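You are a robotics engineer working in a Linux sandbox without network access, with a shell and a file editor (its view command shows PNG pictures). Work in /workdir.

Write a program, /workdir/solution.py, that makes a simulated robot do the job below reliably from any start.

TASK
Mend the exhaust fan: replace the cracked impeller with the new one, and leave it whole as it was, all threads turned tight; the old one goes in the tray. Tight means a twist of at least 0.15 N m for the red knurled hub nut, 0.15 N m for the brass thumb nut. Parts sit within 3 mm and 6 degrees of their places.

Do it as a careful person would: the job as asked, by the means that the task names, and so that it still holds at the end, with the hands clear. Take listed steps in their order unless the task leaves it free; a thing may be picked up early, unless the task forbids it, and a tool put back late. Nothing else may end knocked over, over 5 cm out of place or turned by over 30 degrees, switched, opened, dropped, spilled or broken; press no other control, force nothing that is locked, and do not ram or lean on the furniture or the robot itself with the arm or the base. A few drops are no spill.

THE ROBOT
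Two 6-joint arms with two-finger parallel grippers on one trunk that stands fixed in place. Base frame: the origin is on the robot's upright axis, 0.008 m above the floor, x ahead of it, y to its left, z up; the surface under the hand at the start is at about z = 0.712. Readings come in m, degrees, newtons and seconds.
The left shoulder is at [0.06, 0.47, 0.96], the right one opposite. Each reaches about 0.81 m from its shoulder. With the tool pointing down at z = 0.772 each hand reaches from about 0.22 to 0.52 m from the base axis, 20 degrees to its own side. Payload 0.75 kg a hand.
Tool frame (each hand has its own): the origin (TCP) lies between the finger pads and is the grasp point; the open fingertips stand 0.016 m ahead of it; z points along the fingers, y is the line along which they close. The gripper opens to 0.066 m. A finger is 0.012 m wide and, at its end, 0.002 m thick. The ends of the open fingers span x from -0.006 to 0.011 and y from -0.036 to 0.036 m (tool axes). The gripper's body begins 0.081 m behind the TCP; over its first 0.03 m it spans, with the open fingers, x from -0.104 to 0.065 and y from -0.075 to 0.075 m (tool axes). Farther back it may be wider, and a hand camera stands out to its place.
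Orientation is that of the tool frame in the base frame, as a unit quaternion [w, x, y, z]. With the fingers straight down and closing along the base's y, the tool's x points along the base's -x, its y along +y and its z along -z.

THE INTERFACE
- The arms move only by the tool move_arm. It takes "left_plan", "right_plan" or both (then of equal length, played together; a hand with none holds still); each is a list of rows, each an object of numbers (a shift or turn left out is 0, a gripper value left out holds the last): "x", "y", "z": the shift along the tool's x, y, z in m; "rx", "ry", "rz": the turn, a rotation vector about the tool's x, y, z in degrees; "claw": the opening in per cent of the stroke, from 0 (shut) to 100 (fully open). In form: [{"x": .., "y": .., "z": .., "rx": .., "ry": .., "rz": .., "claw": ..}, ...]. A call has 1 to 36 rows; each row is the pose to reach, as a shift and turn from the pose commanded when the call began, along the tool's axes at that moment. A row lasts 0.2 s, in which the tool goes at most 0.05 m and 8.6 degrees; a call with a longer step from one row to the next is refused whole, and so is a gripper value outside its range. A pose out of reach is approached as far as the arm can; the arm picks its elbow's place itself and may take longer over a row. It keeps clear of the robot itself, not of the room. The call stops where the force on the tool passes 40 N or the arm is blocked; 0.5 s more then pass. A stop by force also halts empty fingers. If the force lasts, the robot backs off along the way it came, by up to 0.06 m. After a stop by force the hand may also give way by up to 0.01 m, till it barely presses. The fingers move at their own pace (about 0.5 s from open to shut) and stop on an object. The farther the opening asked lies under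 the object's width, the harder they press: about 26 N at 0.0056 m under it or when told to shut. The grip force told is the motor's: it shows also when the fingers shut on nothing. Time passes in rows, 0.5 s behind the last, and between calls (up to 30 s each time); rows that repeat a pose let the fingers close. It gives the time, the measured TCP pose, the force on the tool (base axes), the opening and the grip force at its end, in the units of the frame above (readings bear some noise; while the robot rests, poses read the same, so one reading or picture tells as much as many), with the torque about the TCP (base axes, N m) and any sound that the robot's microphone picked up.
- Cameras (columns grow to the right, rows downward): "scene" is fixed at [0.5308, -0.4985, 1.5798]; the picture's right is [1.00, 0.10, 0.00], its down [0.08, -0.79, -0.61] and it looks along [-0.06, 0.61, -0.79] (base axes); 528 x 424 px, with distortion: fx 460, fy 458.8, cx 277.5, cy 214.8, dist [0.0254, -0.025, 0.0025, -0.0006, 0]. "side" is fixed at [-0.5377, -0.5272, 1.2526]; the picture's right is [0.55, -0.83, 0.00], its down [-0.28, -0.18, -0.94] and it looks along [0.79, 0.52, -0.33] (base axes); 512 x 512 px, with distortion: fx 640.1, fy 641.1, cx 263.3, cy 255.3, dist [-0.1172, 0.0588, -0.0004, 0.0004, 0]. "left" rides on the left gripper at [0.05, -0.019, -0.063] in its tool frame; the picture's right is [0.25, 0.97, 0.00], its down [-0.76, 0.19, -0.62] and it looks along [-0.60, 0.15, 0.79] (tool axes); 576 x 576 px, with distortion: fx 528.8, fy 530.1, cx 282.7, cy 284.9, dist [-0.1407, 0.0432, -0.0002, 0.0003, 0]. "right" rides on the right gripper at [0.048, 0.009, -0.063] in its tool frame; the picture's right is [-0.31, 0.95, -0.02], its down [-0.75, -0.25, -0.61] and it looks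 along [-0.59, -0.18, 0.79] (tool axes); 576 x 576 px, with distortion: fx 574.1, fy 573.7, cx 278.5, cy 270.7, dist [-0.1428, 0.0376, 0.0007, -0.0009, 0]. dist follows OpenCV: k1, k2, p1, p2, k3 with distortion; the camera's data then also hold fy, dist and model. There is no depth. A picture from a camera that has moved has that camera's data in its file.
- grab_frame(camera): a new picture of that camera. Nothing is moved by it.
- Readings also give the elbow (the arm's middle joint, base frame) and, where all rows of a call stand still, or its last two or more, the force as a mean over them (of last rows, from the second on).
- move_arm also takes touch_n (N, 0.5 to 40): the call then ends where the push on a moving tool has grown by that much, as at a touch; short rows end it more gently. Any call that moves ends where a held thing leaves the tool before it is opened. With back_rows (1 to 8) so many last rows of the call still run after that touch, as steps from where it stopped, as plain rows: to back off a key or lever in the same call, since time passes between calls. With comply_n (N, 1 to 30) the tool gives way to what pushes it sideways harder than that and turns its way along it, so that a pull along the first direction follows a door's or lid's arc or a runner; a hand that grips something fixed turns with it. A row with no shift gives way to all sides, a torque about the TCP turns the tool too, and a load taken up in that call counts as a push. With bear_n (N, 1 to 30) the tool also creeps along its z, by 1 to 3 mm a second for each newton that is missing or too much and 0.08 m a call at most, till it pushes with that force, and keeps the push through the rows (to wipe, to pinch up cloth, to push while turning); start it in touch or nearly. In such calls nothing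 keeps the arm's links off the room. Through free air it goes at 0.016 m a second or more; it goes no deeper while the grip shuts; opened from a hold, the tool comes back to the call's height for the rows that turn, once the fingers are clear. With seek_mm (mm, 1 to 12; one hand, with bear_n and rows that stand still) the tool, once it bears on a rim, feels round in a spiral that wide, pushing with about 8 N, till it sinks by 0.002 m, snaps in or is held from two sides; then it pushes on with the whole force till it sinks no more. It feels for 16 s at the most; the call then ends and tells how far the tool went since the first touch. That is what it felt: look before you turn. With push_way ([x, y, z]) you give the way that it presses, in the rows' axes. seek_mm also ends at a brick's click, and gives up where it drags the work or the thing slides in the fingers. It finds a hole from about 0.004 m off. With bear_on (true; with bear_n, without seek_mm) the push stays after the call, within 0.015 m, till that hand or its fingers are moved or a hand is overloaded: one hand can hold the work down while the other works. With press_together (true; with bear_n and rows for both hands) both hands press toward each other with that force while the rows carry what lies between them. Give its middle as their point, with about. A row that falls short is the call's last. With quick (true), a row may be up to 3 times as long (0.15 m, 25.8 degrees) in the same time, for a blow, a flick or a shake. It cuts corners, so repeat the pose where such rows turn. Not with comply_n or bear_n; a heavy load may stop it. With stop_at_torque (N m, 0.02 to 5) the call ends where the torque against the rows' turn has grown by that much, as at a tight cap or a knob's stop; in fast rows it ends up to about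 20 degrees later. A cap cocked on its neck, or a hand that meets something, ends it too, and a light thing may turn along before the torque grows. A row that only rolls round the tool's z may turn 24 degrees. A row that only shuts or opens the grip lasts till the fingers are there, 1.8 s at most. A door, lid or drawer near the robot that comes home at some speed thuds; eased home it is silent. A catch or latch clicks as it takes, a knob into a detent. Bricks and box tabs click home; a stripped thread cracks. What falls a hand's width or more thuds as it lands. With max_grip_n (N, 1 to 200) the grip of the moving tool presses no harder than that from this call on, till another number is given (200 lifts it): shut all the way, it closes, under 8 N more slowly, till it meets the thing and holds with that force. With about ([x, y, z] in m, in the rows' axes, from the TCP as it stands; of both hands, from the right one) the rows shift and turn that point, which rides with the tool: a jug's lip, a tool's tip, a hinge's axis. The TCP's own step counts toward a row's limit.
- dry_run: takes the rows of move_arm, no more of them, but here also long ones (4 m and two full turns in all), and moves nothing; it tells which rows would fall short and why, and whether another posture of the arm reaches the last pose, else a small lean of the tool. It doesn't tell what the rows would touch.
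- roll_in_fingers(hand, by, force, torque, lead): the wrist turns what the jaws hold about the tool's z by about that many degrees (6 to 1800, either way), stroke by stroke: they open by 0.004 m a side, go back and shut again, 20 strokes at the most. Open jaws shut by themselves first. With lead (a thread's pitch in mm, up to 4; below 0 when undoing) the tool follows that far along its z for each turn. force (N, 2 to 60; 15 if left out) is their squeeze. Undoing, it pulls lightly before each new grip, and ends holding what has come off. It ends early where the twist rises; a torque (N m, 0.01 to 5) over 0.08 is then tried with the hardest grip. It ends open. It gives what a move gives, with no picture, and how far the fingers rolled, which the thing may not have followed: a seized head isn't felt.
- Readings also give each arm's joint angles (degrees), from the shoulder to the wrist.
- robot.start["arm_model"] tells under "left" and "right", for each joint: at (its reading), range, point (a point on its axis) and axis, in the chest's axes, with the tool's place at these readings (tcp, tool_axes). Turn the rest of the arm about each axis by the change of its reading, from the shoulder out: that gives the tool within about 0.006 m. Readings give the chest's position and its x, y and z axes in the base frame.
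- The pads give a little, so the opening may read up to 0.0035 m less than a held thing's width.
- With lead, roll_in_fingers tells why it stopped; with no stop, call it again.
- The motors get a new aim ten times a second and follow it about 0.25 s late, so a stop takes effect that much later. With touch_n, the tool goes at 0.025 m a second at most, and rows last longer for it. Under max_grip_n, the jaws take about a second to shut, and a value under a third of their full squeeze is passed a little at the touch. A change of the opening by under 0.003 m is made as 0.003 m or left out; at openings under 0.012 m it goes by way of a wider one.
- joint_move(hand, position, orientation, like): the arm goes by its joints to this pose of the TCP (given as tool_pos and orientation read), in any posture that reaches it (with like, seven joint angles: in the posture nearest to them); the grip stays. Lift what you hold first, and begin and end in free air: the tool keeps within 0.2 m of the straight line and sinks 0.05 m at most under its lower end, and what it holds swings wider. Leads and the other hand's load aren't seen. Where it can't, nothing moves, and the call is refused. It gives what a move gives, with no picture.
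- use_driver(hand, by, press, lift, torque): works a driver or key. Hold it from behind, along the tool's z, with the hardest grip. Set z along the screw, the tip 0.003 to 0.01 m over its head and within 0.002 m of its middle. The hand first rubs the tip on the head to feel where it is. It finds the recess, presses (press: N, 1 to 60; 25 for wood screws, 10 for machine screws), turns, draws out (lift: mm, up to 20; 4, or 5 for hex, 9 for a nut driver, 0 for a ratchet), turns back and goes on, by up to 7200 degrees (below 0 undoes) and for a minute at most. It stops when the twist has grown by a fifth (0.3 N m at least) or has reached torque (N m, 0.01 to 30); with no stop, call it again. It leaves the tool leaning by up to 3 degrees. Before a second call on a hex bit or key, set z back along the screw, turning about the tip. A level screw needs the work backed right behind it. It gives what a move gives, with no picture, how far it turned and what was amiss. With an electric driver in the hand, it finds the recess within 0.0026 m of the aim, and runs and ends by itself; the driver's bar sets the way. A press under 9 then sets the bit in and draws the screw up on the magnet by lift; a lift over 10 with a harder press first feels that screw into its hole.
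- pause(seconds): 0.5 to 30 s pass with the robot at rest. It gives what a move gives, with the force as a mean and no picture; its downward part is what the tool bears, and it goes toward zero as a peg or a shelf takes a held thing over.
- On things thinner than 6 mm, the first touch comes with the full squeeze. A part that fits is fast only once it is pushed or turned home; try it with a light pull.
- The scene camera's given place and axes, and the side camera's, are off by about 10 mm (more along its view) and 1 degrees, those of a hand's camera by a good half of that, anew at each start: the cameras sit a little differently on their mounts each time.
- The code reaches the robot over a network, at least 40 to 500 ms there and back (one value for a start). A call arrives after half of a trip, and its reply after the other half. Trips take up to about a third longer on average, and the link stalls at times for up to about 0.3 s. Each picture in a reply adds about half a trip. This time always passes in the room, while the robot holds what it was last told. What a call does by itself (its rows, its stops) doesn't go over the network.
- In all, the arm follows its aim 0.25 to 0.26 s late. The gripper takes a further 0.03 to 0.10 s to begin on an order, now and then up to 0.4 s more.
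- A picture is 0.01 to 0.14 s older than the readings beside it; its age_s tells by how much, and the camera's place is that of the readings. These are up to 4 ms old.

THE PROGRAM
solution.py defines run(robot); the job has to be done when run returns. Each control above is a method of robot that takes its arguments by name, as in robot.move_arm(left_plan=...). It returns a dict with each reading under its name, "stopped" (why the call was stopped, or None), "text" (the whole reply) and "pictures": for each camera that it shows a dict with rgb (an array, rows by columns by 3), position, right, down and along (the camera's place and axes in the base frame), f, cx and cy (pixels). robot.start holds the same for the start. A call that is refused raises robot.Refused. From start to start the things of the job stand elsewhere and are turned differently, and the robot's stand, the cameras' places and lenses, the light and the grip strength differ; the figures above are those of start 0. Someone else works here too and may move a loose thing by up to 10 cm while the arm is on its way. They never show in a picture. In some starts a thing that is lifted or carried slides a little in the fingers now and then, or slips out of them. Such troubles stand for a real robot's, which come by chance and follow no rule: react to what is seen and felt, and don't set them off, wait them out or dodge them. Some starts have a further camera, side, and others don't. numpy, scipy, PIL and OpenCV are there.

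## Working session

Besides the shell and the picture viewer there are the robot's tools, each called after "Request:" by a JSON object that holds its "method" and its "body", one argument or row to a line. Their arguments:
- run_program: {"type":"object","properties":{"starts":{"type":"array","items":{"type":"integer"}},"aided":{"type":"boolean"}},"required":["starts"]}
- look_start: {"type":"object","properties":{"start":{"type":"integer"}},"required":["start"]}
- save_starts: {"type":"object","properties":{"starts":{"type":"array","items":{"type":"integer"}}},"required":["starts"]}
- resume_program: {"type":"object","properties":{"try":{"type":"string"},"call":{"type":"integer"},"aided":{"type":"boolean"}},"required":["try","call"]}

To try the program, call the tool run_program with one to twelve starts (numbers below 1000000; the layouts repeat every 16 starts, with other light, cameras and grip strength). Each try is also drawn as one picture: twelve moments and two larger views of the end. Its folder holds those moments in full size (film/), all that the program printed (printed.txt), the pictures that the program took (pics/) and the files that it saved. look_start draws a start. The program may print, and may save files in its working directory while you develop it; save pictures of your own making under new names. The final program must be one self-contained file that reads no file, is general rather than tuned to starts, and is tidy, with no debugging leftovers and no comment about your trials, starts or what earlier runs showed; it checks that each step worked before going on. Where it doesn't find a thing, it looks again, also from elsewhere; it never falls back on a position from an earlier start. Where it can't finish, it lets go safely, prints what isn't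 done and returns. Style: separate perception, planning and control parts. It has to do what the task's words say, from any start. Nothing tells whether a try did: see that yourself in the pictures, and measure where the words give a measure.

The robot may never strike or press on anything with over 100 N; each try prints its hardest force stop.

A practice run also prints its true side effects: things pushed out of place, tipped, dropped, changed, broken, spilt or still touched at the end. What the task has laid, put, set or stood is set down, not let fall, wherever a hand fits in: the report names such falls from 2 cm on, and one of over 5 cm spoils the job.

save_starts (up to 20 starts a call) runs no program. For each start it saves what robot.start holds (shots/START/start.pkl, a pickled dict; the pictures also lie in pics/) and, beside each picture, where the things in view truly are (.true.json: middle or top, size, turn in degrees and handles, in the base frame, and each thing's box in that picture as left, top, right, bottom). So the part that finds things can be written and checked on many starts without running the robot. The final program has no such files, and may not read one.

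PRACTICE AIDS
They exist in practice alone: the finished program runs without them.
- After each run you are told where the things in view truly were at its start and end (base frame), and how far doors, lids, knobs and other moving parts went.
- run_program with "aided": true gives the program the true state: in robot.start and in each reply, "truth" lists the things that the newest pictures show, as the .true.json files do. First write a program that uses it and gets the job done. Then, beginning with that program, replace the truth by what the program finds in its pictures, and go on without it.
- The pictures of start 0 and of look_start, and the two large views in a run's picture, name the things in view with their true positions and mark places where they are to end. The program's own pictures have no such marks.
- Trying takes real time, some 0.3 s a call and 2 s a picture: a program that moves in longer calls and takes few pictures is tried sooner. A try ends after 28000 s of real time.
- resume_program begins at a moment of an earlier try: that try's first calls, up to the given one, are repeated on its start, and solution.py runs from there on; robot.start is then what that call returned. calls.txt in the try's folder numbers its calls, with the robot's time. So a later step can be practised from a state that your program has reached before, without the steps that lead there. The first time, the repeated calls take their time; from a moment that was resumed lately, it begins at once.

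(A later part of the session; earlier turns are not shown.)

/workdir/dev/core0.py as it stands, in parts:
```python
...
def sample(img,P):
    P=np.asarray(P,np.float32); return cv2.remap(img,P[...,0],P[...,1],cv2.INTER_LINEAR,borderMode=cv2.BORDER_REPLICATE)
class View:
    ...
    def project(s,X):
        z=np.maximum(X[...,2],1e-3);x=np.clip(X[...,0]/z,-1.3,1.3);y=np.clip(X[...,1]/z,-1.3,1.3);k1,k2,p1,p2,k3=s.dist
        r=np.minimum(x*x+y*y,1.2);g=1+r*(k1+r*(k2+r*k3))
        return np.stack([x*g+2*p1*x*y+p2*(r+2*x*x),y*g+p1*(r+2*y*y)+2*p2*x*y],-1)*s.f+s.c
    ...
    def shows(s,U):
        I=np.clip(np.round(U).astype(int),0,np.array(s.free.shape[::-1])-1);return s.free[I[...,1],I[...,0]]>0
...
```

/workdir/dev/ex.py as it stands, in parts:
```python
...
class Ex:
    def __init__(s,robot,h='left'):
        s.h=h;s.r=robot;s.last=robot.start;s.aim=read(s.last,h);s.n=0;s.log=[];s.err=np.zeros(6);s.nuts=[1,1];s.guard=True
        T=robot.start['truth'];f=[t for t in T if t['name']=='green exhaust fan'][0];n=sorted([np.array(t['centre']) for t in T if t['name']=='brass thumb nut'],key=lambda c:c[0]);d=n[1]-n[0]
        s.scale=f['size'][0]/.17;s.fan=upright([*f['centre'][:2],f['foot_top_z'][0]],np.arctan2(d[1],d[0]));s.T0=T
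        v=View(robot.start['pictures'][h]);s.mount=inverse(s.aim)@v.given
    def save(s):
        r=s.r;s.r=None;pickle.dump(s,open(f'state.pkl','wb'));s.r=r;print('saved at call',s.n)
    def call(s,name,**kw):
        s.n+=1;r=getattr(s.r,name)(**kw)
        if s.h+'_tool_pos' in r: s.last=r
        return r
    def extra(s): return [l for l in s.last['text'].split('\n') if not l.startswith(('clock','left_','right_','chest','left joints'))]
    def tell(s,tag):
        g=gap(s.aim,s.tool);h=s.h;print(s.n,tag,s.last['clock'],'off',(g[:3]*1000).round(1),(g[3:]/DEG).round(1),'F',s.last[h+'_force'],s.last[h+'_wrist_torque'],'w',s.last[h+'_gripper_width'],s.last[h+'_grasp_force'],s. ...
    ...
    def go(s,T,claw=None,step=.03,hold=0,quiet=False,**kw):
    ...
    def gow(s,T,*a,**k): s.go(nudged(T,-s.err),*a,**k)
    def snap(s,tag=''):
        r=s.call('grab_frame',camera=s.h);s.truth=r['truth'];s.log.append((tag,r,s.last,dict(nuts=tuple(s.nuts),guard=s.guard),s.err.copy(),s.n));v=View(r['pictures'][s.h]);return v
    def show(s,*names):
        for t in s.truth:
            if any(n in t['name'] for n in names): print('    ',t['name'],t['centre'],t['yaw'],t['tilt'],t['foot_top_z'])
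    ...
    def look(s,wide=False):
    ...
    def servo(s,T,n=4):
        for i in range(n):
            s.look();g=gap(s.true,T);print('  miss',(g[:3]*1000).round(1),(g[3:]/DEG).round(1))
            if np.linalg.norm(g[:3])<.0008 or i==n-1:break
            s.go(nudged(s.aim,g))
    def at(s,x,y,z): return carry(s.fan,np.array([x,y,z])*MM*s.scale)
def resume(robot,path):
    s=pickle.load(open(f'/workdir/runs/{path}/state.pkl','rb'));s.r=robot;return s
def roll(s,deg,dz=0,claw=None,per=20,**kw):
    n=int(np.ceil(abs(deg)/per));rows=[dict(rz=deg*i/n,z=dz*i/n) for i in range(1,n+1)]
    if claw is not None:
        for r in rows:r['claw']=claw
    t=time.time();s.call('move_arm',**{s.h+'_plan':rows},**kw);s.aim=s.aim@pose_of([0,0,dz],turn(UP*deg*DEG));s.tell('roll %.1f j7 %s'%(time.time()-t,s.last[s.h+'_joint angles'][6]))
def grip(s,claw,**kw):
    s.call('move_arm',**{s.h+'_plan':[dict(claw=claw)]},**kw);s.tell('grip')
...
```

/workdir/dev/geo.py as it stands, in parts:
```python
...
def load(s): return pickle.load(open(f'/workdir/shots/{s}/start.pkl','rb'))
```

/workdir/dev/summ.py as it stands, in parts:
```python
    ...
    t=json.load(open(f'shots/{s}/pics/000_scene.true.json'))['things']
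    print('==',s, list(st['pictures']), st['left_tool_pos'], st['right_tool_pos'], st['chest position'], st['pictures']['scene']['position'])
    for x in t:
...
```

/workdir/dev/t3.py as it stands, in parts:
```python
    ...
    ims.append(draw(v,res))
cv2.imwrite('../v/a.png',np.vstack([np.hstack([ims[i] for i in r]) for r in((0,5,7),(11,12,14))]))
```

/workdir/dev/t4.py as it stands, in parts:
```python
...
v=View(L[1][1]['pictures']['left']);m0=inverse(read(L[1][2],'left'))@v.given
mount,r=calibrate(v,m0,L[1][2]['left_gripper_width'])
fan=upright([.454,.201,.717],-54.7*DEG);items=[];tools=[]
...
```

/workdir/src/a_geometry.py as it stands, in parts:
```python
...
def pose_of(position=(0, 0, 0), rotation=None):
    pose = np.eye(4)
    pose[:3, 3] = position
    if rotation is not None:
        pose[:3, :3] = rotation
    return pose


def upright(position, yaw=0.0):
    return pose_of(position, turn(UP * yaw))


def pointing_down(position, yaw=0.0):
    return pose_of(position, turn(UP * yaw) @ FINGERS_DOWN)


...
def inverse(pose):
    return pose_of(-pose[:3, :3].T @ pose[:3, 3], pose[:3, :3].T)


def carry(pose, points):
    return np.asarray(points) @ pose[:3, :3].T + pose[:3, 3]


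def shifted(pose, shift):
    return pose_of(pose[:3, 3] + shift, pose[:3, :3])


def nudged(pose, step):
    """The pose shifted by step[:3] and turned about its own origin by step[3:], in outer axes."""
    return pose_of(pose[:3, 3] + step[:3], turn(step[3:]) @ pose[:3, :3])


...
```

```bash
cd /workdir; cut -c1-420 runs/006_start3/out.txt | grep -v "0.78, 0.796"; tail -3 runs/006_start3/calls.txt
```

```text
{'stopped': None, 'text': 'every row is in reach', 'every row is in reach': '', 'truth': [{'name': 'new impeller', 'centre': [0.344, 0.008, 0.732], 'size': [0.106, 0.108, 0.029], 'yaw': -30.0, 'tilt': 0, 'foot_top_z': [0.717, 0.746]}, {'name': 'brass collar', 'centre': [0.449, 0.206, 0.782], 'size': [0.02, 0.02, 0.01], 'yaw': -99.0, 'tilt': 0, 'foot_top_z': [0.777, 0.787]}, {'name': 'wire guard', 'centre': [0.449, 0.
{'stopped': None, 'text': "left hand would fall short: row 1 (row 1: the arm would meet the robot's body; short by 0.296 m and 0.0 degrees; no clear posture reaches the last pose from here)", 'left hand would fall short': "row 1 (row 1: the arm would meet the robot's body; short by 0.296 m and 0.0 degrees; no clear posture reaches the last pose from here)", 'truth': [{'name': 'new impeller', 'centre': [0.344, 0.008, 
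76 grip 127.5 off [ 1.2 -0.3 -0.1] [-0.2 -0.4  0. ] F [-0.7, 0.4, -0.3] [0.01, -0.12, 0.01] w 0.0367 0.0  
77 roll 0.7 j7 -155.0 128.8 off [ 1.2 -0.5 -0.1] [-0.2 -0.3  0.2] F [-0.6, -0.3, 0.4] [0.01, -0.02, -0.01] w 0.0367 0.1  
78 grip 130.4 off [ 1.3  0.  -0.1] [-0.1 -0.4  0. ] F [0.7, 0.3, 1.2] [0.0, 0.01, -0.04] w 0.0244 12.5  
79 roll 6.9 j7 164.2 134.1 off [ 0.8 -0.  -0.8] [-0.1 -0.3 -0.5] F [2.0, -0.9, -0.8] [-0.01, 0.06, -0.01] w 0.0241 15.5  
     brass thumb nut [0.392, 0.285, 0.794] 136.0 2 [0.786, 0.803]
81 grip 135.9 off [ 0.8 -0.3 -0.7] [-0.2 -0.2 -0.2] F [-0.6, 0.2, 0.3] [-0.04, -0.13, 0.01] w 0.0361 0.1  
82 roll 3.5 j7 -154.4 139.6 off [ 0.9  0.2 -0.8] [-0.1 -0.2  0.7] F [1.7, -0.1, -0.3] [0.01, 0.05, 0.03] w 0.0361 0.1  
     brass thumb nut [0.392, 0.284, 0.794] 136.0 0 [0.786, 0.802]
84 grip 141.8 off [ 0.8 -0.1 -0.8] [-0.2 -0.1 -0.1] F [-1.0, -0.2, 0.5] [-0.02, -0.15, -0.02] w 0.0241 13.0  
85 roll 7.2 j7 163.7 145.5 off [ 0.7 -0.1 -1.4] [-0.2 -0.  -0.9] F [2.9, -0.4, 0.2] [0.03, 0.05, -0.03] w 0.0241 12.9  
     brass thumb nut [0.392, 0.284, 0.794] 97.0 2 [0.786, 0.803]
87 grip 147.3 off [ 0.6 -0.4 -1.4] [-0.2 -0.1  0.2] F [0.7, -0.4, -0.8] [0.05, 0.13, -0.03] w 0.0361 0.0  
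88 roll 2.0 j7 -154.6 151.0 off [ 0.7  0.1 -1.5] [ 0.1 -0.2  0.6] F [3.4, -1.1, -0.1] [0.08, 0.07, -0.02] w 0.0361 0.0  
     brass thumb nut [0.392, 0.284, 0.794] 97.0 0 [0.786, 0.802]
90 grip 153.4 off [ 0.8  0.1 -1.5] [-0.2 -0.1  0. ] F [3.2, -2.3, 1.0] [0.13, 0.14, 0.02] w 0.0227 13.0  
91 roll 7.7 j7 164.1 157.0 off [ 0.9 -0.2 -1.9] [-0.2 -0.  -0.7] F [3.3, -1.5, 0.5] [0.01, 0.0, 0.02] w 0.0227 12.8  
     brass thumb nut [0.392, 0.284, 0.794] 67.0 3 [0.785, 0.803]
93 grip 158.8 off [ 0.8  0.3 -2.1] [ 0.  -0.2 -0.1] F [4.0, -1.3, -0.1] [0.02, 0.12, 0.0] w 0.0367 0.1  
94 roll 2.6 j7 -154.3 162.5 off [ 0.7 -0.4 -2.1] [ 0.1 -0.1  0.6] F [2.2, -1.6, -0.3] [-0.01, 0.03, 0.03] w 0.0367 0.1  
     brass thumb nut [0.392, 0.284, 0.794] 68.0 0 [0.786, 0.802]
96 grip 165.2 off [ 0.4 -0.4 -2.2] [-0.1 -0.1 -0.1] F [-0.8, -0.8, 0.1] [-0.05, -0.16, 0.02] w 0.0227 12.7  
97 roll 7.1 j7 164.0 168.9 off [ 0.6 -0.1 -2.9] [-0.2 -0.1 -0.7] F [3.1, -1.7, 0.8] [0.01, 0.05, -0.01] w 0.0227 12.2  
     brass thumb nut [0.392, 0.284, 0.794] 22.0 3 [0.785, 0.803]
99 grip 170.7 off [ 0.5 -0.4 -2.9] [-0.2 -0.   0. ] F [2.9, -1.2, -0.2] [0.01, 0.07, -0.04] w 0.0364 0.1  
100 roll 2.0 j7 -154.7 174.4 off [-0.3  0.8 -3. ] [0.  0.2 0.6] F [-1.1, 0.1, -1.7] [-0.06, -0.03, 0.03] w 0.0364 0.1  
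     brass thumb nut [0.392, 0.284, 0.794] 22.0 0 [0.786, 0.802]
102 grip 176.8 off [-0.4  0.7 -3. ] [ 0.  0. -0.] F [0.3, 0.2, -0.3] [-0.05, -0.04, 0.05] w 0.0227 13.0  
103 roll 7.0 j7 163.7 180.5 off [-0.   0.7 -3.5] [-0.1  0.2 -0.8] F [-0.7, 0.4, 0.0] [-0.06, -0.14, 0.0] w 0.0227 12.8  
     brass thumb nut [0.392, 0.284, 0.794] -23.0 3 [0.785, 0.804]
105 grip 182.3 off [ 0.2  1.1 -3.6] [ 0.   0.2 -0.2] F [1.0, -0.6, -0.4] [-0.04, 0.04, -0.01] w 0.0367 0.0  
106 roll 1.9 j7 -154.4 186.0 off [-0.2  0.6 -3.6] [0.2 0.2 0.7] F [2.1, -0.9, -1.2] [-0.02, -0.04, -0.02] w 0.0367 0.1  
     brass thumb nut [0.392, 0.284, 0.794] -22.0 0 [0.786, 0.802]
108 grip 188.4 off [-0.2  0.5 -3.6] [ 0.   0.2 -0. ] F [2.2, 0.0, -0.2] [0.03, -0.14, -0.03] w 0.0227 12.6  
109 roll 7.8 j7 164.4 192.2 off [ 0.2  0.3 -4.3] [-0.   0.1 -0.3] F [0.7, -0.8, -0.2] [-0.04, -0.04, 0.02] w 0.0227 12.9  
     brass thumb nut [0.392, 0.285, 0.794] -67.0 3 [0.786, 0.803]
111 grip 194.0 off [ 0.5  0.8 -4.3] [-0.   0.1 -0.1] F [1.7, -0.7, -0.9] [-0.03, -0.01, 0.06] w 0.0367 0.0  
112 roll 2.3 j7 -154.7 197.7 off [ 0.2  0.6 -4.3] [0.  0.  0.5] F [2.5, -2.1, -1.0] [0.04, 0.04, -0.06] w 0.0367 0.0  
     brass thumb nut [0.392, 0.285, 0.794] -68.0 0 [0.786, 0.802]
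114 grip 200.1 off [-0.1  0.7 -4.3] [ 0.1  0.  -0.1] F [0.4, -0.2, 0.1] [-0.08, -0.11, 0.03] w 0.0227 13.3  
115 roll 7.3 j7 164.5 203.9 off [ 0.   0.4 -4.8] [-0.   0.1 -0.3] F [0.8, 0.0, 0.1] [-0.05, -0.07, 0.01] w 0.0227 12.7  
     brass thumb nut [0.392, 0.285, 0.794] -113.0 3 [0.785, 0.803]
117 grip 205.7 off [-0.1  0.1 -4.7] [-0.   0.1  0. ] F [-0.4, -0.7, -1.8] [-0.06, -0.17, -0.01] w 0.0367 0.0  
118 roll 2.1 j7 -154.5 209.4 off [ 0.1  0.6 -4.8] [0.2 0.1 0.7] F [1.9, -0.9, -0.9] [-0.05, -0.07, 0.0] w 0.0367 0.1  
     brass thumb nut [0.391, 0.285, 0.794] -113.0 0 [0.786, 0.802]
120 grip 211.8 off [ 0.1  0.8 -4.7] [ 0.1  0.  -0. ] F [0.0, 0.6, -0.1] [-0.08, -0.08, 0.02] w 0.0227 13.2  
121 roll 7.6 j7 163.9 215.5 off [ 0.2  0.6 -5.1] [-0.   0.  -0.8] F [1.8, -1.0, 0.9] [-0.03, -0.11, 0.03] w 0.0227 12.5  
     brass thumb nut [0.392, 0.285, 0.794] -158.0 2 [0.786, 0.803]
123 grip 217.3 off [ 0.4  1.  -5.2] [0.1 0.  0. ] F [2.4, -0.5, -1.2] [-0.06, -0.03, 0.04] w 0.0367 0.0  
124 roll 2.4 j7 -154.5 221.0 off [-1.3  1.4 -5. ] [0.3 0.5 0.6] F [1.5, 0.0, -0.9] [0.03, 0.02, -0.04] w 0.0367 0.1  
     brass thumb nut [0.392, 0.285, 0.794] -158.0 0 [0.786, 0.802]
saved at call 125
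123 217.3 s move_arm
124 221.0 s move_arm
125 221.3 s grab_frame
```

```bash
cd /workdir/dev; cat > t5.py <<'E'
from core0 import *
import pickle,json
tiles=[]
for s in range(16):
    ims=[];
    for s2 in (s,s+16,s+32):
        if s2>39: continue
        st=pickle.load(open(f'../shots/{s2}/start.pkl','rb'));T={t['name']:t for t in json.load(open(f'../shots/{s2}/pics/000_scene.true.json'))['things']}
        z=T['green exhaust fan']['foot_top_z'][0]
        X,Y=np.meshgrid(np.arange(.85,.05,-.0025),np.arange(.8,-.4,-.0025),indexing='ij');P=np.dstack([X,Y,X*0+z])
        v=View(st['pictures']['scene']);U=v.project(carry(inverse(v.given),P));ims.append(sample(v.rgb,U)*v.shows(U)[...,None])
    ims=np.array(ims);b=np.array([cv2.blur(i.mean(2),(25,25)) for i in ims]).argmax(0)
    im=np.take_along_axis(ims,b[None,...,None],0)[0];im=((im[...,::-1]/255.)**.7*255).astype(np.uint8).copy()
    px=lambda x,y:(int((.8-y)/.0025),int((.85-x)/.0025))
    for y in(.47,-.47): cv2.circle(im,px(.06,y),int(.6/.0025),(0,255,0),1)
    for x in np.arange(.1,.85,.1):
        for y in np.arange(-.3,.8,.1): cv2.circle(im,px(x,y),1,(255,255,0) if abs(y)>.01 else (0,0,255),-1)
    cv2.putText(im,str(s),(3,15),0,.6,(0,255,255),2);tiles.append(im)
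cv2.imwrite('../v/a.png',np.vstack([np.hstack(tiles[i:i+4]) for i in range(0,16,4)]))
E
python3 t5.py
```

```text
Traceback (most recent call last):
  File "/workdir/dev/t5.py", line 9, in <module>
    z=T['green exhaust fan']['foot_top_z'][0]
      ~^^^^^^^^^^^^^^^^^^^^^
KeyError: 'green exhaust fan'
```

View /workdir/v/a.png

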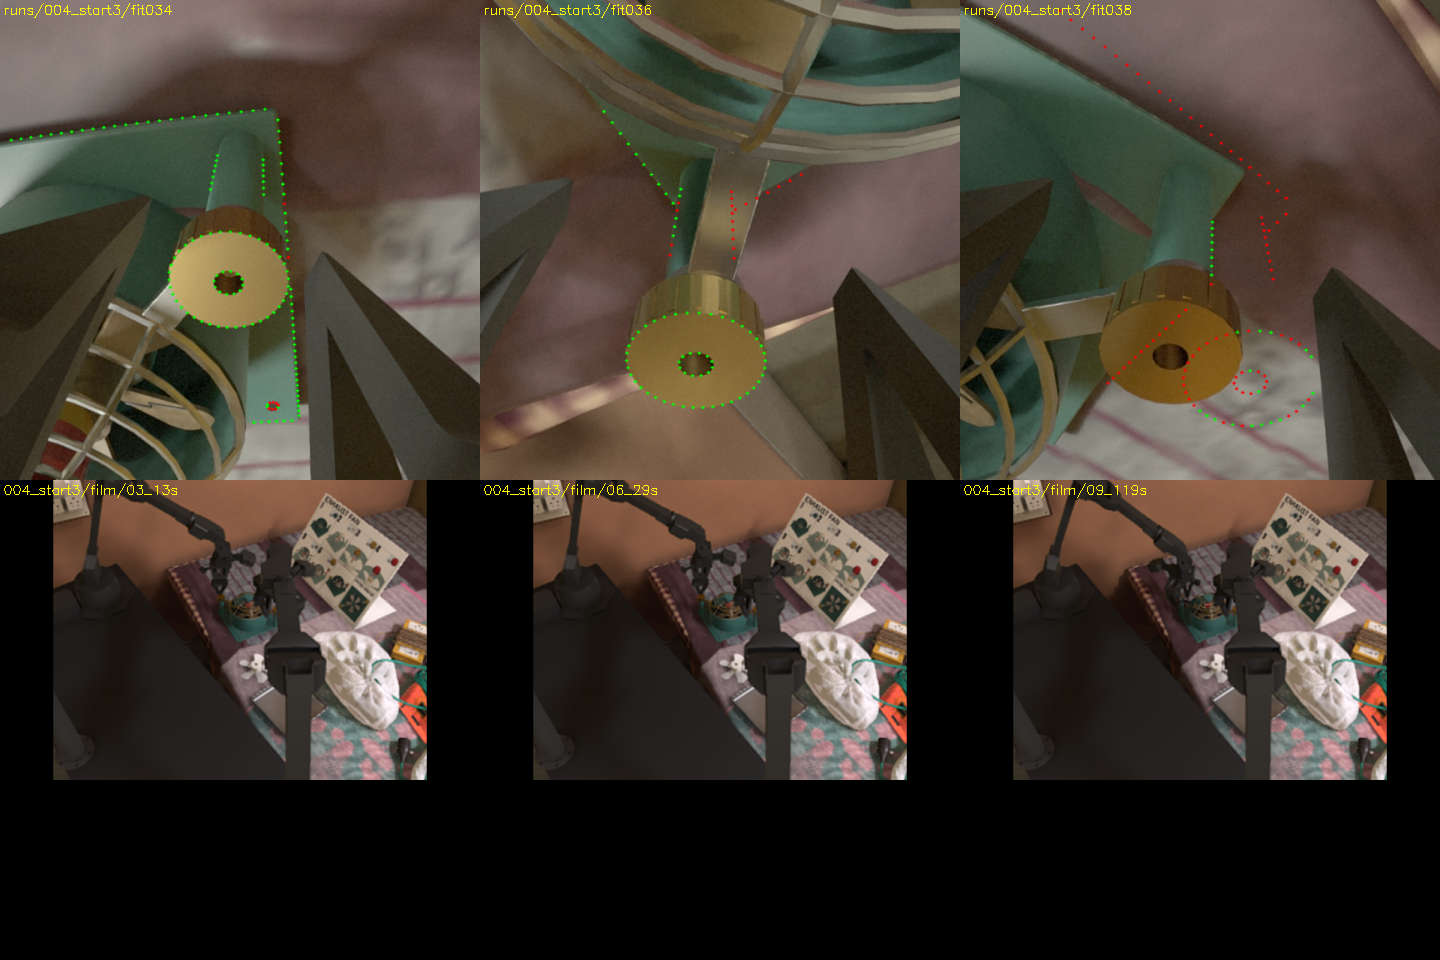

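```bash
cd /workdir/dev; python3 - <<'E'
import json
for s in range(40):
    T={t['name']:t for t in json.load(open(f'../shots/{s}/pics/000_scene.true.json'))['things']}
    m=[n for n in('green exhaust fan','new impeller','tray') if n not in T]
    if m: print(s,'missing',m)
    if 'green exhaust fan' in T and s>=16 and s%16<3: print(s,T['green exhaust fan'])
E
sed -i "s#open(f'../shots/{s2}/pics/000_scene.true.json')#open(f'../shots/{s}/pics/000_scene.true.json')#" t5.py; python3 t5.py && echo ok
```

```text
16 {'name': 'green exhaust fan', 'centre': [0.526, 0.205, 0.753], 'size': [0.167, 0.167, 0.081], 'yaw': -118.0, 'tilt': 0, 'foot_top_z': [0.712, 0.793], 'box': [199, 192, 274, 250]}
17 {'name': 'green exhaust fan', 'centre': [0.44, 0.273, 0.762], 'size': [0.167, 0.167, 0.081], 'yaw': -83.0, 'tilt': 0, 'foot_top_z': [0.721, 0.802], 'box': [229, 180, 333, 255]}
18 {'name': 'green exhaust fan', 'centre': [0.518, 0.178, 0.765], 'size': [0.16, 0.16, 0.077], 'yaw': -106.0, 'tilt': 0, 'foot_top_z': [0.726, 0.803], 'box': [258, 152, 331, 217]}
25 missing ['green exhaust fan']
32 {'name': 'green exhaust fan', 'centre': [0.526, 0.205, 0.753], 'size': [0.167, 0.167, 0.081], 'yaw': -118.0, 'tilt': 0, 'foot_top_z': [0.712, 0.793], 'box': [248, 176, 338, 247]}
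33 {'name': 'green exhaust fan', 'centre': [0.44, 0.273, 0.762], 'size': [0.167, 0.167, 0.081], 'yaw': -83.0, 'tilt': 0, 'foot_top_z': [0.721, 0.802], 'box': [261, 185, 355, 259]}
34 {'name': 'green exhaust fan', 'centre': [0.518, 0.178, 0.765], 'size': [0.16, 0.16, 0.077], 'yaw': -106.0, 'tilt': 0, 'foot_top_z': [0.726, 0.803], 'box': [223, 222, 318, 308]}
ok
```

View /workdir/v/a.png

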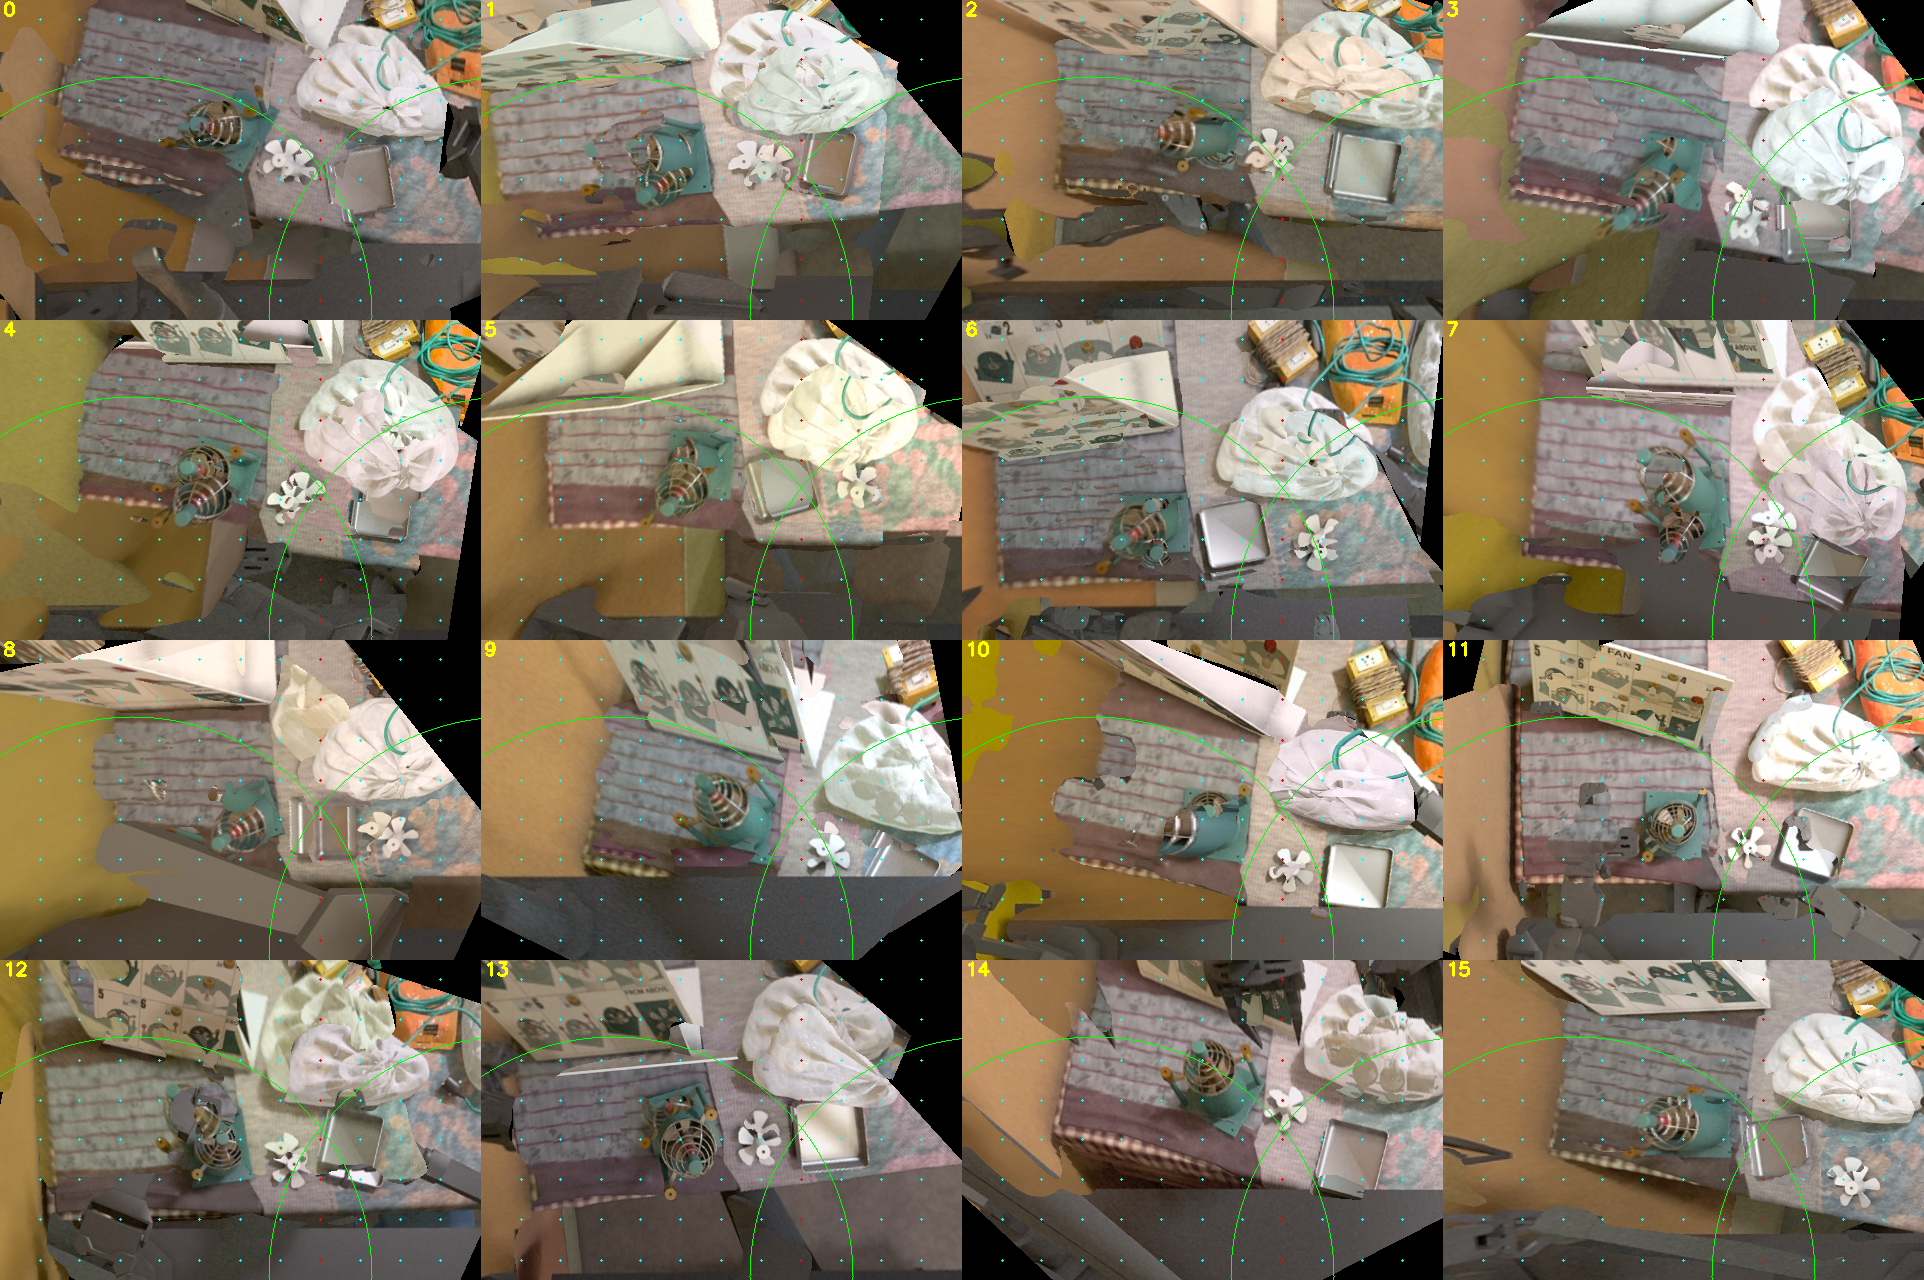

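```bash
cd /workdir/dev; cat >> ex.py <<'E'
def refan(s):
    s.snap();T=s.truth;f=[t for t in T if t['name']=='green exhaust fan'][0]
    s.fan=upright([*f['centre'][:2],f['foot_top_z'][0]],(f['yaw']+45)*DEG)
def strokes(s,n,deg,dz,opn=55):
    for i in range(n):
        k=int(np.ceil(abs(deg)/24));rows=[dict(claw=0)]+[dict(rz=deg*i/k,z=dz*i/k) for i in list(range(1,k+1))+[k]]+[dict(rz=deg,z=dz,claw=opn)]+[dict(rz=deg*i/k,z=dz) for i in range(k-1,-1,-1)]
        t=time.time();s.call('move_arm',left_plan=rows,max_grip_n=200 if i==0 else 15);s.aim=s.aim@pose_of([0,0,dz]);s.tell('stroke %.1f'%(time.time()-t))
def settle(s,T,n=4):
    for i in range(n):
        g=gap(nudged(s.tool,s.err),T)
        if np.linalg.norm(g[:3])<.001:break
        s.go(nudged(s.aim,g),quiet=True)
def over(s,p,yaw,dz,claw=60):
    s.gow(pointing_down(p+[0,0,.07],yaw),claw,quiet=True);s.refan();s.look(True);s.gow(pointing_down(p+[0,0,.03],yaw),quiet=True);s.servo(pointing_down(p+[0,0,.03],yaw),2)
    s.go(shifted(s.aim,[0,0,dz-.03]),step=.008,quiet=True);s.servo(pointing_down(p+[0,0,dz],yaw),3)
def lift(s,h):
    T=nudged(s.tool,s.err)
    for z in np.linspace(0,h,4)[1:]:
        s.go(nudged(s.aim,gap(nudged(s.tool,s.err),shifted(T,[0,0,z]))),step=.003)
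    s.snap('held')
def park(s,xy,z,yaw=0,name=''):
    t=nudged(s.tool,s.err);s.gow(pose_of([*t[:2,3],.88],t[:3,:3]),quiet=True);s.gow(pointing_down([*xy,.88],yaw),quiet=True);z+=s.fan[2,3]
    s.gow(pointing_down([*xy,z+.02],yaw),quiet=True);s.settle(pointing_down([*xy,z+.012],yaw));s.snap('held');s.show(name)
    s.go(shifted(s.aim,[0,0,-.016]),step=.003);s.snap('set');s.show(name);s.grip(60);s.snap('set');s.go(shifted(s.aim,[0,0,.05]),quiet=True);s.snap('set');s.show(name);s.gow(pointing_down([*xy,.88],yaw),quiet=True);s.snap('set')
for f in(refan,strokes,settle,over,lift,park): setattr(Ex,f.__name__,f)
E
cat > ../solution.py <<'E'
import sys; sys.path.insert(0,'/workdir/dev')
from ex import *
def run(robot):
    sys.stdout=open('out.txt','w',buffering=1)
    e=resume(robot,'006_start3')
    e.roll(-150);e.refan();e.go(shifted(e.aim,[0,0,-.008]));e.grip(0,max_grip_n=200);e.lift(.02);e.show('thumb');e.nuts[1]=0
    e.park((.40,.38),.021,0,'thumb')
    e.over(e.at(100.3,0,82),-35*DEG,.004);e.roll(160+e.last['left_joint angles'][6]);e.strokes(8,-320,-.0009);e.roll(-160);e.grip(0,max_grip_n=200);e.lift(.02);e.show('thumb');e.nuts[0]=0
    e.park((.45,.38),.021,0,'thumb')
    e.over(e.at(0,0,112),0,.004,70);e.grip(0);e.lift(.03);e.show('guard');e.guard=False
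    e.park((.52,.47),.053,45*DEG,'guard')
    for y in(0,-60,60):
        e.gow(pointing_down(e.at(0,0,190),y*DEG),100,quiet=True);e.snap('open')
    e.gow(pointing_down(e.at(0,0,190),0),100,quiet=True)
    e.save()
E
```

```text
(no output)
```

Request:
{"method": "resume_program", "body": {
  "try": "006_start3",
  "call": 125,
  "aided": true
}}

```text
start 3: the program ran to its end; ended at 381 s after 107 calls; force stops 6, the hardest at 60 N; side effects: fan frame was pushed out of place; picture: runs/007_start3/film.png
truly, at the start (base frame, m): new impeller middle [0.344, 0.008, 0.732], turned -30.0 degrees; brass collar middle [0.454, 0.201, 0.782], turned -100.0 degrees; wire guard middle [0.454, 0.201, 0.801], turned -55.0 degrees; red knurled hub nut middle [0.454, 0.201, 0.796], turned -100.0 degrees; brass thumb nut middle [0.398, 0.28, 0.788], turned -100.0 degrees; brass thumb nut middle [0.51, 0.122, 0.788], turned -100.0 degrees; cracked impeller middle [0.454, 0.198, 0.763], turned -100.0 degrees; fan scrap top [0.34, -0.151, 0.721], turned -89.0 degrees; tray middle [0.34, -0.151, 0.727], turned -89.0 degrees; green exhaust fan middle [0.454, 0.201, 0.757], turned -100.0 degrees; batten holder middle [0.533, -0.163, 0.738], turned -101.0 degrees; see-through carrier bag middle [0.545, -0.22, 0.775]; wide yellow tape roll middle [0.589, -0.104, 0.746], turned -101.0 degrees; batten holder middle [0.518, -0.23, 0.738], turned -101.0 degrees; ceiling rose middle [0.609, -0.223, 0.772], turned -101.0 degrees; screw box middle [0.513, -0.302, 0.734], turned -95.0 degrees
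truly, at the end (base frame, m): new impeller middle [0.344, 0.008, 0.732], turned -30.0 degrees; brass collar middle [0.543, 0.466, 0.782], turned -45.0 degrees; wire guard middle [0.542, 0.466, 0.801], turned 0.0 degrees; red knurled hub nut middle [0.543, 0.466, 0.796], turned -45.0 degrees; brass thumb nut middle [0.389, 0.471, 0.726], turned -16.0 degrees; brass thumb nut middle [0.64, 0.465, 0.789], turned -103.0 degrees; cracked impeller middle [0.545, 0.464, 0.763], turned -45.0 degrees; fan scrap top [0.34, -0.151, 0.721], turned -89.0 degrees; tray middle [0.34, -0.151, 0.727], turned -89.0 degrees; batten holder middle [0.533, -0.163, 0.738], turned -101.0 degrees; see-through carrier bag middle [0.545, -0.22, 0.775]; wide yellow tape roll middle [0.589, -0.104, 0.746], turned -101.0 degrees; batten holder middle [0.518, -0.23, 0.738], turned -101.0 degrees; ceiling rose middle [0.609, -0.223, 0.772], turned -101.0 degrees; screw box middle [0.513, -0.302, 0.734], turned -95.0 degrees; ceiling rose middle [0.639, -0.157, 0.734], turned -101.0 degrees
```

```bash
cd /workdir; d=$(ls -d runs/* | tail -1); echo $d; cut -c1-170 $d/out.txt | grep -v -e "0.78, 0.796" -e "^  err"
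```

```text
runs/007_start3
126 roll 1.6 j7 -5.6 224.1 off [-0.7  1.3 -5.2] [ 0.1  0.3 -0.4] F [1.0, 0.0, -1.2] [0.0, 0.01, 0.04] w 0.0367 0.1  
128 go 225.8 off [2.1 0.1 3. ] [-0.3 -0.5 -0.1] F [0.7, -1.1, 1.4] [0.11, 0.12, -0.04] w 0.0367 0.0  
129 grip 227.0 off [ 2.1 -0.1  2.9] [-0.4 -0.6 -0.1] F [-0.2, -0.6, 1.7] [0.02, -0.06, 0.03] w 0.0232 33.1  
130 go 228.5 off [ 1.2  0.2 -3.5] [-0.2 -0.1 -0.1] F [1.3, -2.8, -2.4] [-0.07, -0.25, -0.01] w 0.0221 33.5  
131 go 230.5 off [-2.7  1.7 -9.3] [ 0.6  0.9 -0.1] F [2.0, -0.7, -2.3] [-0.04, -0.02, 0.06] w 0.0221 33.3  
132 go 232.3 off [ -3.7   2.6 -10.9] [ 0.5  1.1 -0.1] F [-0.4, -0.7, -3.2] [-0.07, -0.14, -0.01] w 0.0221 33.4  
     brass thumb nut [0.392, 0.286, 0.813] -147.0 1 [0.804, 0.821]
     brass thumb nut [0.395, 0.375, 0.726] -117.0 0 [0.717, 0.734]
142 go 245.2 off [-4.3  0.  11.3] [-0.1  0.1 -0.6] F [-10.8, 3.7, 24.9] [0.09, 0.58, -0.11] w 0.0 25.6  
     brass thumb nut [0.395, 0.375, 0.726] -117.0 0 [0.717, 0.734]
144 grip 247.0 off [-4.  -1.9  3.5] [-0.4  0.2 -0.6] F [-1.7, -0.1, 2.3] [0.04, 0.14, -0.01] w 0.04 0.0  
     brass thumb nut [0.396, 0.376, 0.726] -117.0 0 [0.717, 0.734]
  miss [ 5.1 -0.3 -4.7] [-0.1  0.4  0.2]
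155 go 260.1 off [-7.1 -0.6  0.5] [ 0.1  0.1 -0.4] F [-6.2, 5.1, 0.9] [-0.06, -0.17, 0.03] w 0.04 0.0  
  miss [3.1 0.5 5.1] [-0.2 -0.5 -0. ]
  miss [1.1 0.7 0.5] [-0.1 -0.4 -0. ]
159 go 265.3 off [-5.1 -1.4  3.7] [-0.   0.4 -0.5] F [0.4, -0.7, 1.5] [0.07, 0.09, 0.02] w 0.04 0.2  
  miss [0.2 0.4 1.3] [ 0.  -0.2 -0.2]
161 go 267.8 off [-4.8 -0.7  2. ] [ 0.   0.5 -0.3] F [0.6, -1.0, 0.2] [0.08, 0.09, -0.03] w 0.04 0.0  
  miss [-0.9 -1.2  1.8] [-0.3  0.  -0.1]
163 roll 3.2 j7 -159.9 271.9 off [-5.9 -0.3 -1.3] [ 0.1  0.4 -0.2] F [-3.6, 1.9, 0.4] [-0.04, -0.12, 0.03] w 0.04 0.0  
164 stroke 12.7 279.3 off [-6.6 -0.2 -2.2] [0.3 0.6 0.2] F [-2.2, 2.2, 0.2] [-0.01, 0.02, 0.03] w 0.0361 0.2  
165 stroke 8.1 283.2 off [-5.4  4.  -3.8] [  6.7   7.1 126.7] F [-1.2, -0.4, 2.2] [-0.08, -0.11, -0.05] w 0.0 25.6 stopped in row 7 (left hand): the held thing left the t
166 stroke 6.7 286.3 off [-5.   6.2 -5.5] [ -0.8  -0.5 -24.8] F [-3.7, 2.4, -1.2] [-0.03, -0.18, 0.0] w 0.0 25.4  ['left hand out of reach, approached as far as the arm c
167 stroke 2.8 287.6 off [-5.   6.2 -7.3] [ -0.9  -0.3 -24.1] F [5.2, -2.5, 2.2] [0.03, 0.11, -0.05] w 0.0 25.9  ['left hand out of reach, approached as far as the arm ca
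168 stroke 2.3 288.9 off [-5.1  7.4 -9.9] [ -1.4  -0.3 -23.7] F [4.9, -3.5, 0.2] [0.11, 0.12, 0.01] w 0.0 26.2  ['left hand out of reach, approached as far as the arm can
169 stroke 0.7 290.1 off [ -5.4   8.  -11.5] [ -1.2  -0.  -23.7] F [0.6, -0.2, -1.0] [-0.02, -0.03, -0.02] w 0.0 26.3  ['left hand out of reach, approached as far as the 
170 stroke 0.8 291.4 off [ -4.6   8.8 -12.3] [ -1.7   0.  -23.2] F [0.5, -0.9, -1.2] [-0.01, -0.07, 0.03] w 0.0 26.1  ['left hand out of reach, approached as far as the a
171 stroke 0.8 292.7 off [ -4.7   8.7 -13.2] [ -1.7   0.  -23.2] F [4.8, -2.6, -0.3] [0.06, 0.06, -0.01] w 0.0 25.8  ['left hand out of reach, approached as far as the ar
172 roll 0.7 j7 175.4 293.8 off [ -3.9   9.8 -12.9] [ 10.4  11.5 176.4] F [5.1, -2.8, -0.3] [0.04, 0.05, 0.02] w 0.0 26.0  ['left hand out of reach, approached as far as 
173 grip 294.8 off [ -3.9   9.8 -12.9] [ 10.4  11.5 176.4] F [3.8, -4.2, -0.7] [0.05, 0.13, 0.01] w 0.0 25.9  
174 go 296.3 off [ -4.8  10.6 -19.7] [ 11.1  11.1 176.4] F [1.2, -2.0, -1.5] [-0.08, -0.11, 0.04] w 0.0 25.6  
175 go 298.2 off [ -6.4  15.8 -23.9] [ 12.   11.  176.6] F [-0.3, 0.5, -1.6] [-0.07, -0.14, 0.02] w 0.0 25.4  
176 go 300.1 off [ -9.   27.4 -27.5] [ 12.3  10.4 176.4] F [0.0, -0.9, -2.5] [-0.08, -0.14, 0.03] w 0.0 25.9  
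     brass thumb nut [0.396, 0.376, 0.726] -117.0 0 [0.717, 0.734]
     brass thumb nut [0.51, 0.11, 0.789] -157.0 0 [0.781, 0.797]
     brass thumb nut [0.396, 0.376, 0.726] -117.0 0 [0.717, 0.734]
     brass thumb nut [0.508, 0.133, 0.789] -150.0 0 [0.781, 0.797]
186 go 315.2 off [  3.3  -3.5 -23.4] [-1.8 -1.7  1.5] F [-3.0, 0.0, 1.6] [0.06, 0.14, -0.07] w 0.0 25.9  ['stops so far: 1, the hardest at 60 N']
     brass thumb nut [0.396, 0.376, 0.726] -117.0 0 [0.717, 0.734]
     brass thumb nut [0.508, 0.133, 0.789] -150.0 0 [0.781, 0.797]
188 grip 316.9 off [  3.4  -4.2 -23.8] [-1.6 -1.7  1.4] F [-2.9, 1.5, 1.9] [0.02, 0.16, -0.06] w 0.04 0.2  ['stops so far: 1, the hardest at 60 N']
     brass thumb nut [0.396, 0.376, 0.726] -117.0 0 [0.717, 0.734]
     brass thumb nut [0.508, 0.133, 0.789] -150.0 0 [0.781, 0.797]
  miss [-6.3  1.9 17.3] [ 1.9  2.2 -1.3]
199 go 329.1 off [  3.1   1.4 -30.6] [-1.  -1.4  1.5] F [-2.9, 0.7, -1.2] [-0.07, -0.09, 0.0] w 0.0459 0.0  ['stops so far: 1, the hardest at 60 N']
  miss [ 4.7 -3.4 11.9] [-1.3 -0.7 -0.3]
  miss [-0.3 -0.5 -2.3] [-0.5  0.1 -0.2]
203 go 334.4 off [  6.9  -2.  -16.6] [-1.2 -2.1  1.3] F [0.8, 0.3, 1.4] [0.09, 0.13, 0.0] w 0.0459 0.1  ['stops so far: 1, the hardest at 60 N']
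  miss [ 0.7 -0.   0.4] [-0.  -0.5  0.2]
205 grip 337.0 off [  7.2  -4.2 -15.2] [-1.7 -2.4  1.5] F [1.3, -2.4, 10.9] [0.21, 0.26, 0.02] w 0.0288 33.0  ['stops so far: 1, the hardest at 60 N']
206 go 338.7 off [  7.   -4.  -25.2] [-1.7 -2.3  1.5] F [4.2, -3.1, 3.0] [-0.1, -0.2, 0.0] w 0.0288 32.7  ['stops so far: 1, the hardest at 60 N']
207 go 340.9 off [  0.    1.  -42.4] [-0.3 -0.2  1.3] F [2.2, -1.6, -7.0] [-0.02, -0.11, 0.03] w 0.0288 33.3  ['stops so far: 1, the hardest at 60 N']
208 go 343.9 off [ -4.7   5.1 -55.6] [1.2 1.8 1.2] F [1.3, -0.9, -13.8] [0.04, -0.11, 0.02] w 0.0288 33.4  ['stops so far: 1, the hardest at 60 N']
     wire guard [0.437, 0.21, 0.818] -47.0 3 [0.788, 0.848]
     wire guard [0.54, 0.466, 0.801] -1.0 1 [0.776, 0.826]
218 go 359.5 off [ 86.6  -6.3 238.8] [ -1.7 -21.5   2.2] F [-13.4, -0.8, 16.2] [0.35, 0.63, 0.13] w 0.0291 33.1  ['stops so far: 6, the hardest at 60 N']
     wire guard [0.544, 0.466, 0.801] 0.0 1 [0.776, 0.826]
220 grip 361.4 off [ 88.4  -6.8 238.3] [ -1.7 -21.8   2.1] F [-11.0, -0.4, 12.2] [0.18, 0.29, 0.08] w 0.0403 1.5  ['stops so far: 6, the hardest at 60 N']
     wire guard [0.542, 0.466, 0.801] 0.0 0 [0.776, 0.825]
saved at call 232
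```

```bash
cd /workdir/dev; cat > t6.py <<'E'
from ex import *
e=pickle.load(open('../runs/007_start3/state.pkl','rb'))
ims=[]
for tag,r,last,kw,err,n in e.log:
    if n in(127,133,141,147,162,177,209,217):
        im=((r['pictures']['left']['rgb'][...,::-1]/255.)**.7*255).astype(np.uint8).copy();cv2.putText(im,str(n),(5,25),0,.9,(0,255,255),2);ims.append(cv2.resize(im,(440,440)))
    if 126<n<150 or 205<n<218: print(n,tag,last['left_tool_pos'],last['left_gripper_width'],last['stopped'],[l for l in last['text'].split('\n') if not l.startswith(('clock','left_','right_','chest','left joints'))])
while len(ims)<8: ims.append(ims[0]*0)
cv2.imwrite('../v/a.png',np.vstack([np.hstack(ims[:4]),np.hstack(ims[4:])]))
E
python3 t6.py; sed -n 133,142p ../runs/007_start3/calls.txt
```

```text
127  [0.3903, 0.2875, 0.805] 0.0367 None []
133 held [0.3921, 0.287, 0.8235] 0.0221 None []
141 held [0.3984, 0.3831, 0.7513] 0.0 None []
143 set [0.4033, 0.3822, 0.7505] 0.0 None []
145 set [0.4036, 0.3803, 0.7427] 0.04 None []
147 set [0.399, 0.3818, 0.7806] 0.04 None []
149 set [0.3926, 0.3828, 0.8746] 0.04 None []
209 held [0.4415, 0.2125, 0.8494] 0.0288 None ['stops so far: 1, the hardest at 60 N']
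217 held [0.5427, 0.4714, 0.8304] 0.0291 stopped in row 2 (left hand): the force on the tool passed its limit at 48 N (the readings are from after the stop); the commanded pose is now the measured one ['stops so far: 6, the hardest at 60 N', 'stopped in row 2 (left hand): the force on the tool passed its limit at 48 N (the readings are from after the stop); the commanded pose is now the measured one']
133 232.7 s grab_frame
134 234.2 s move_arm
135 236.1 s move_arm
136 237.9 s move_arm
137 239.1 s move_arm
138 240.3 s move_arm
139 241.4 s move_arm
140 242.5 s move_arm
141 242.9 s grab_frame
142 245.2 s move_arm
```

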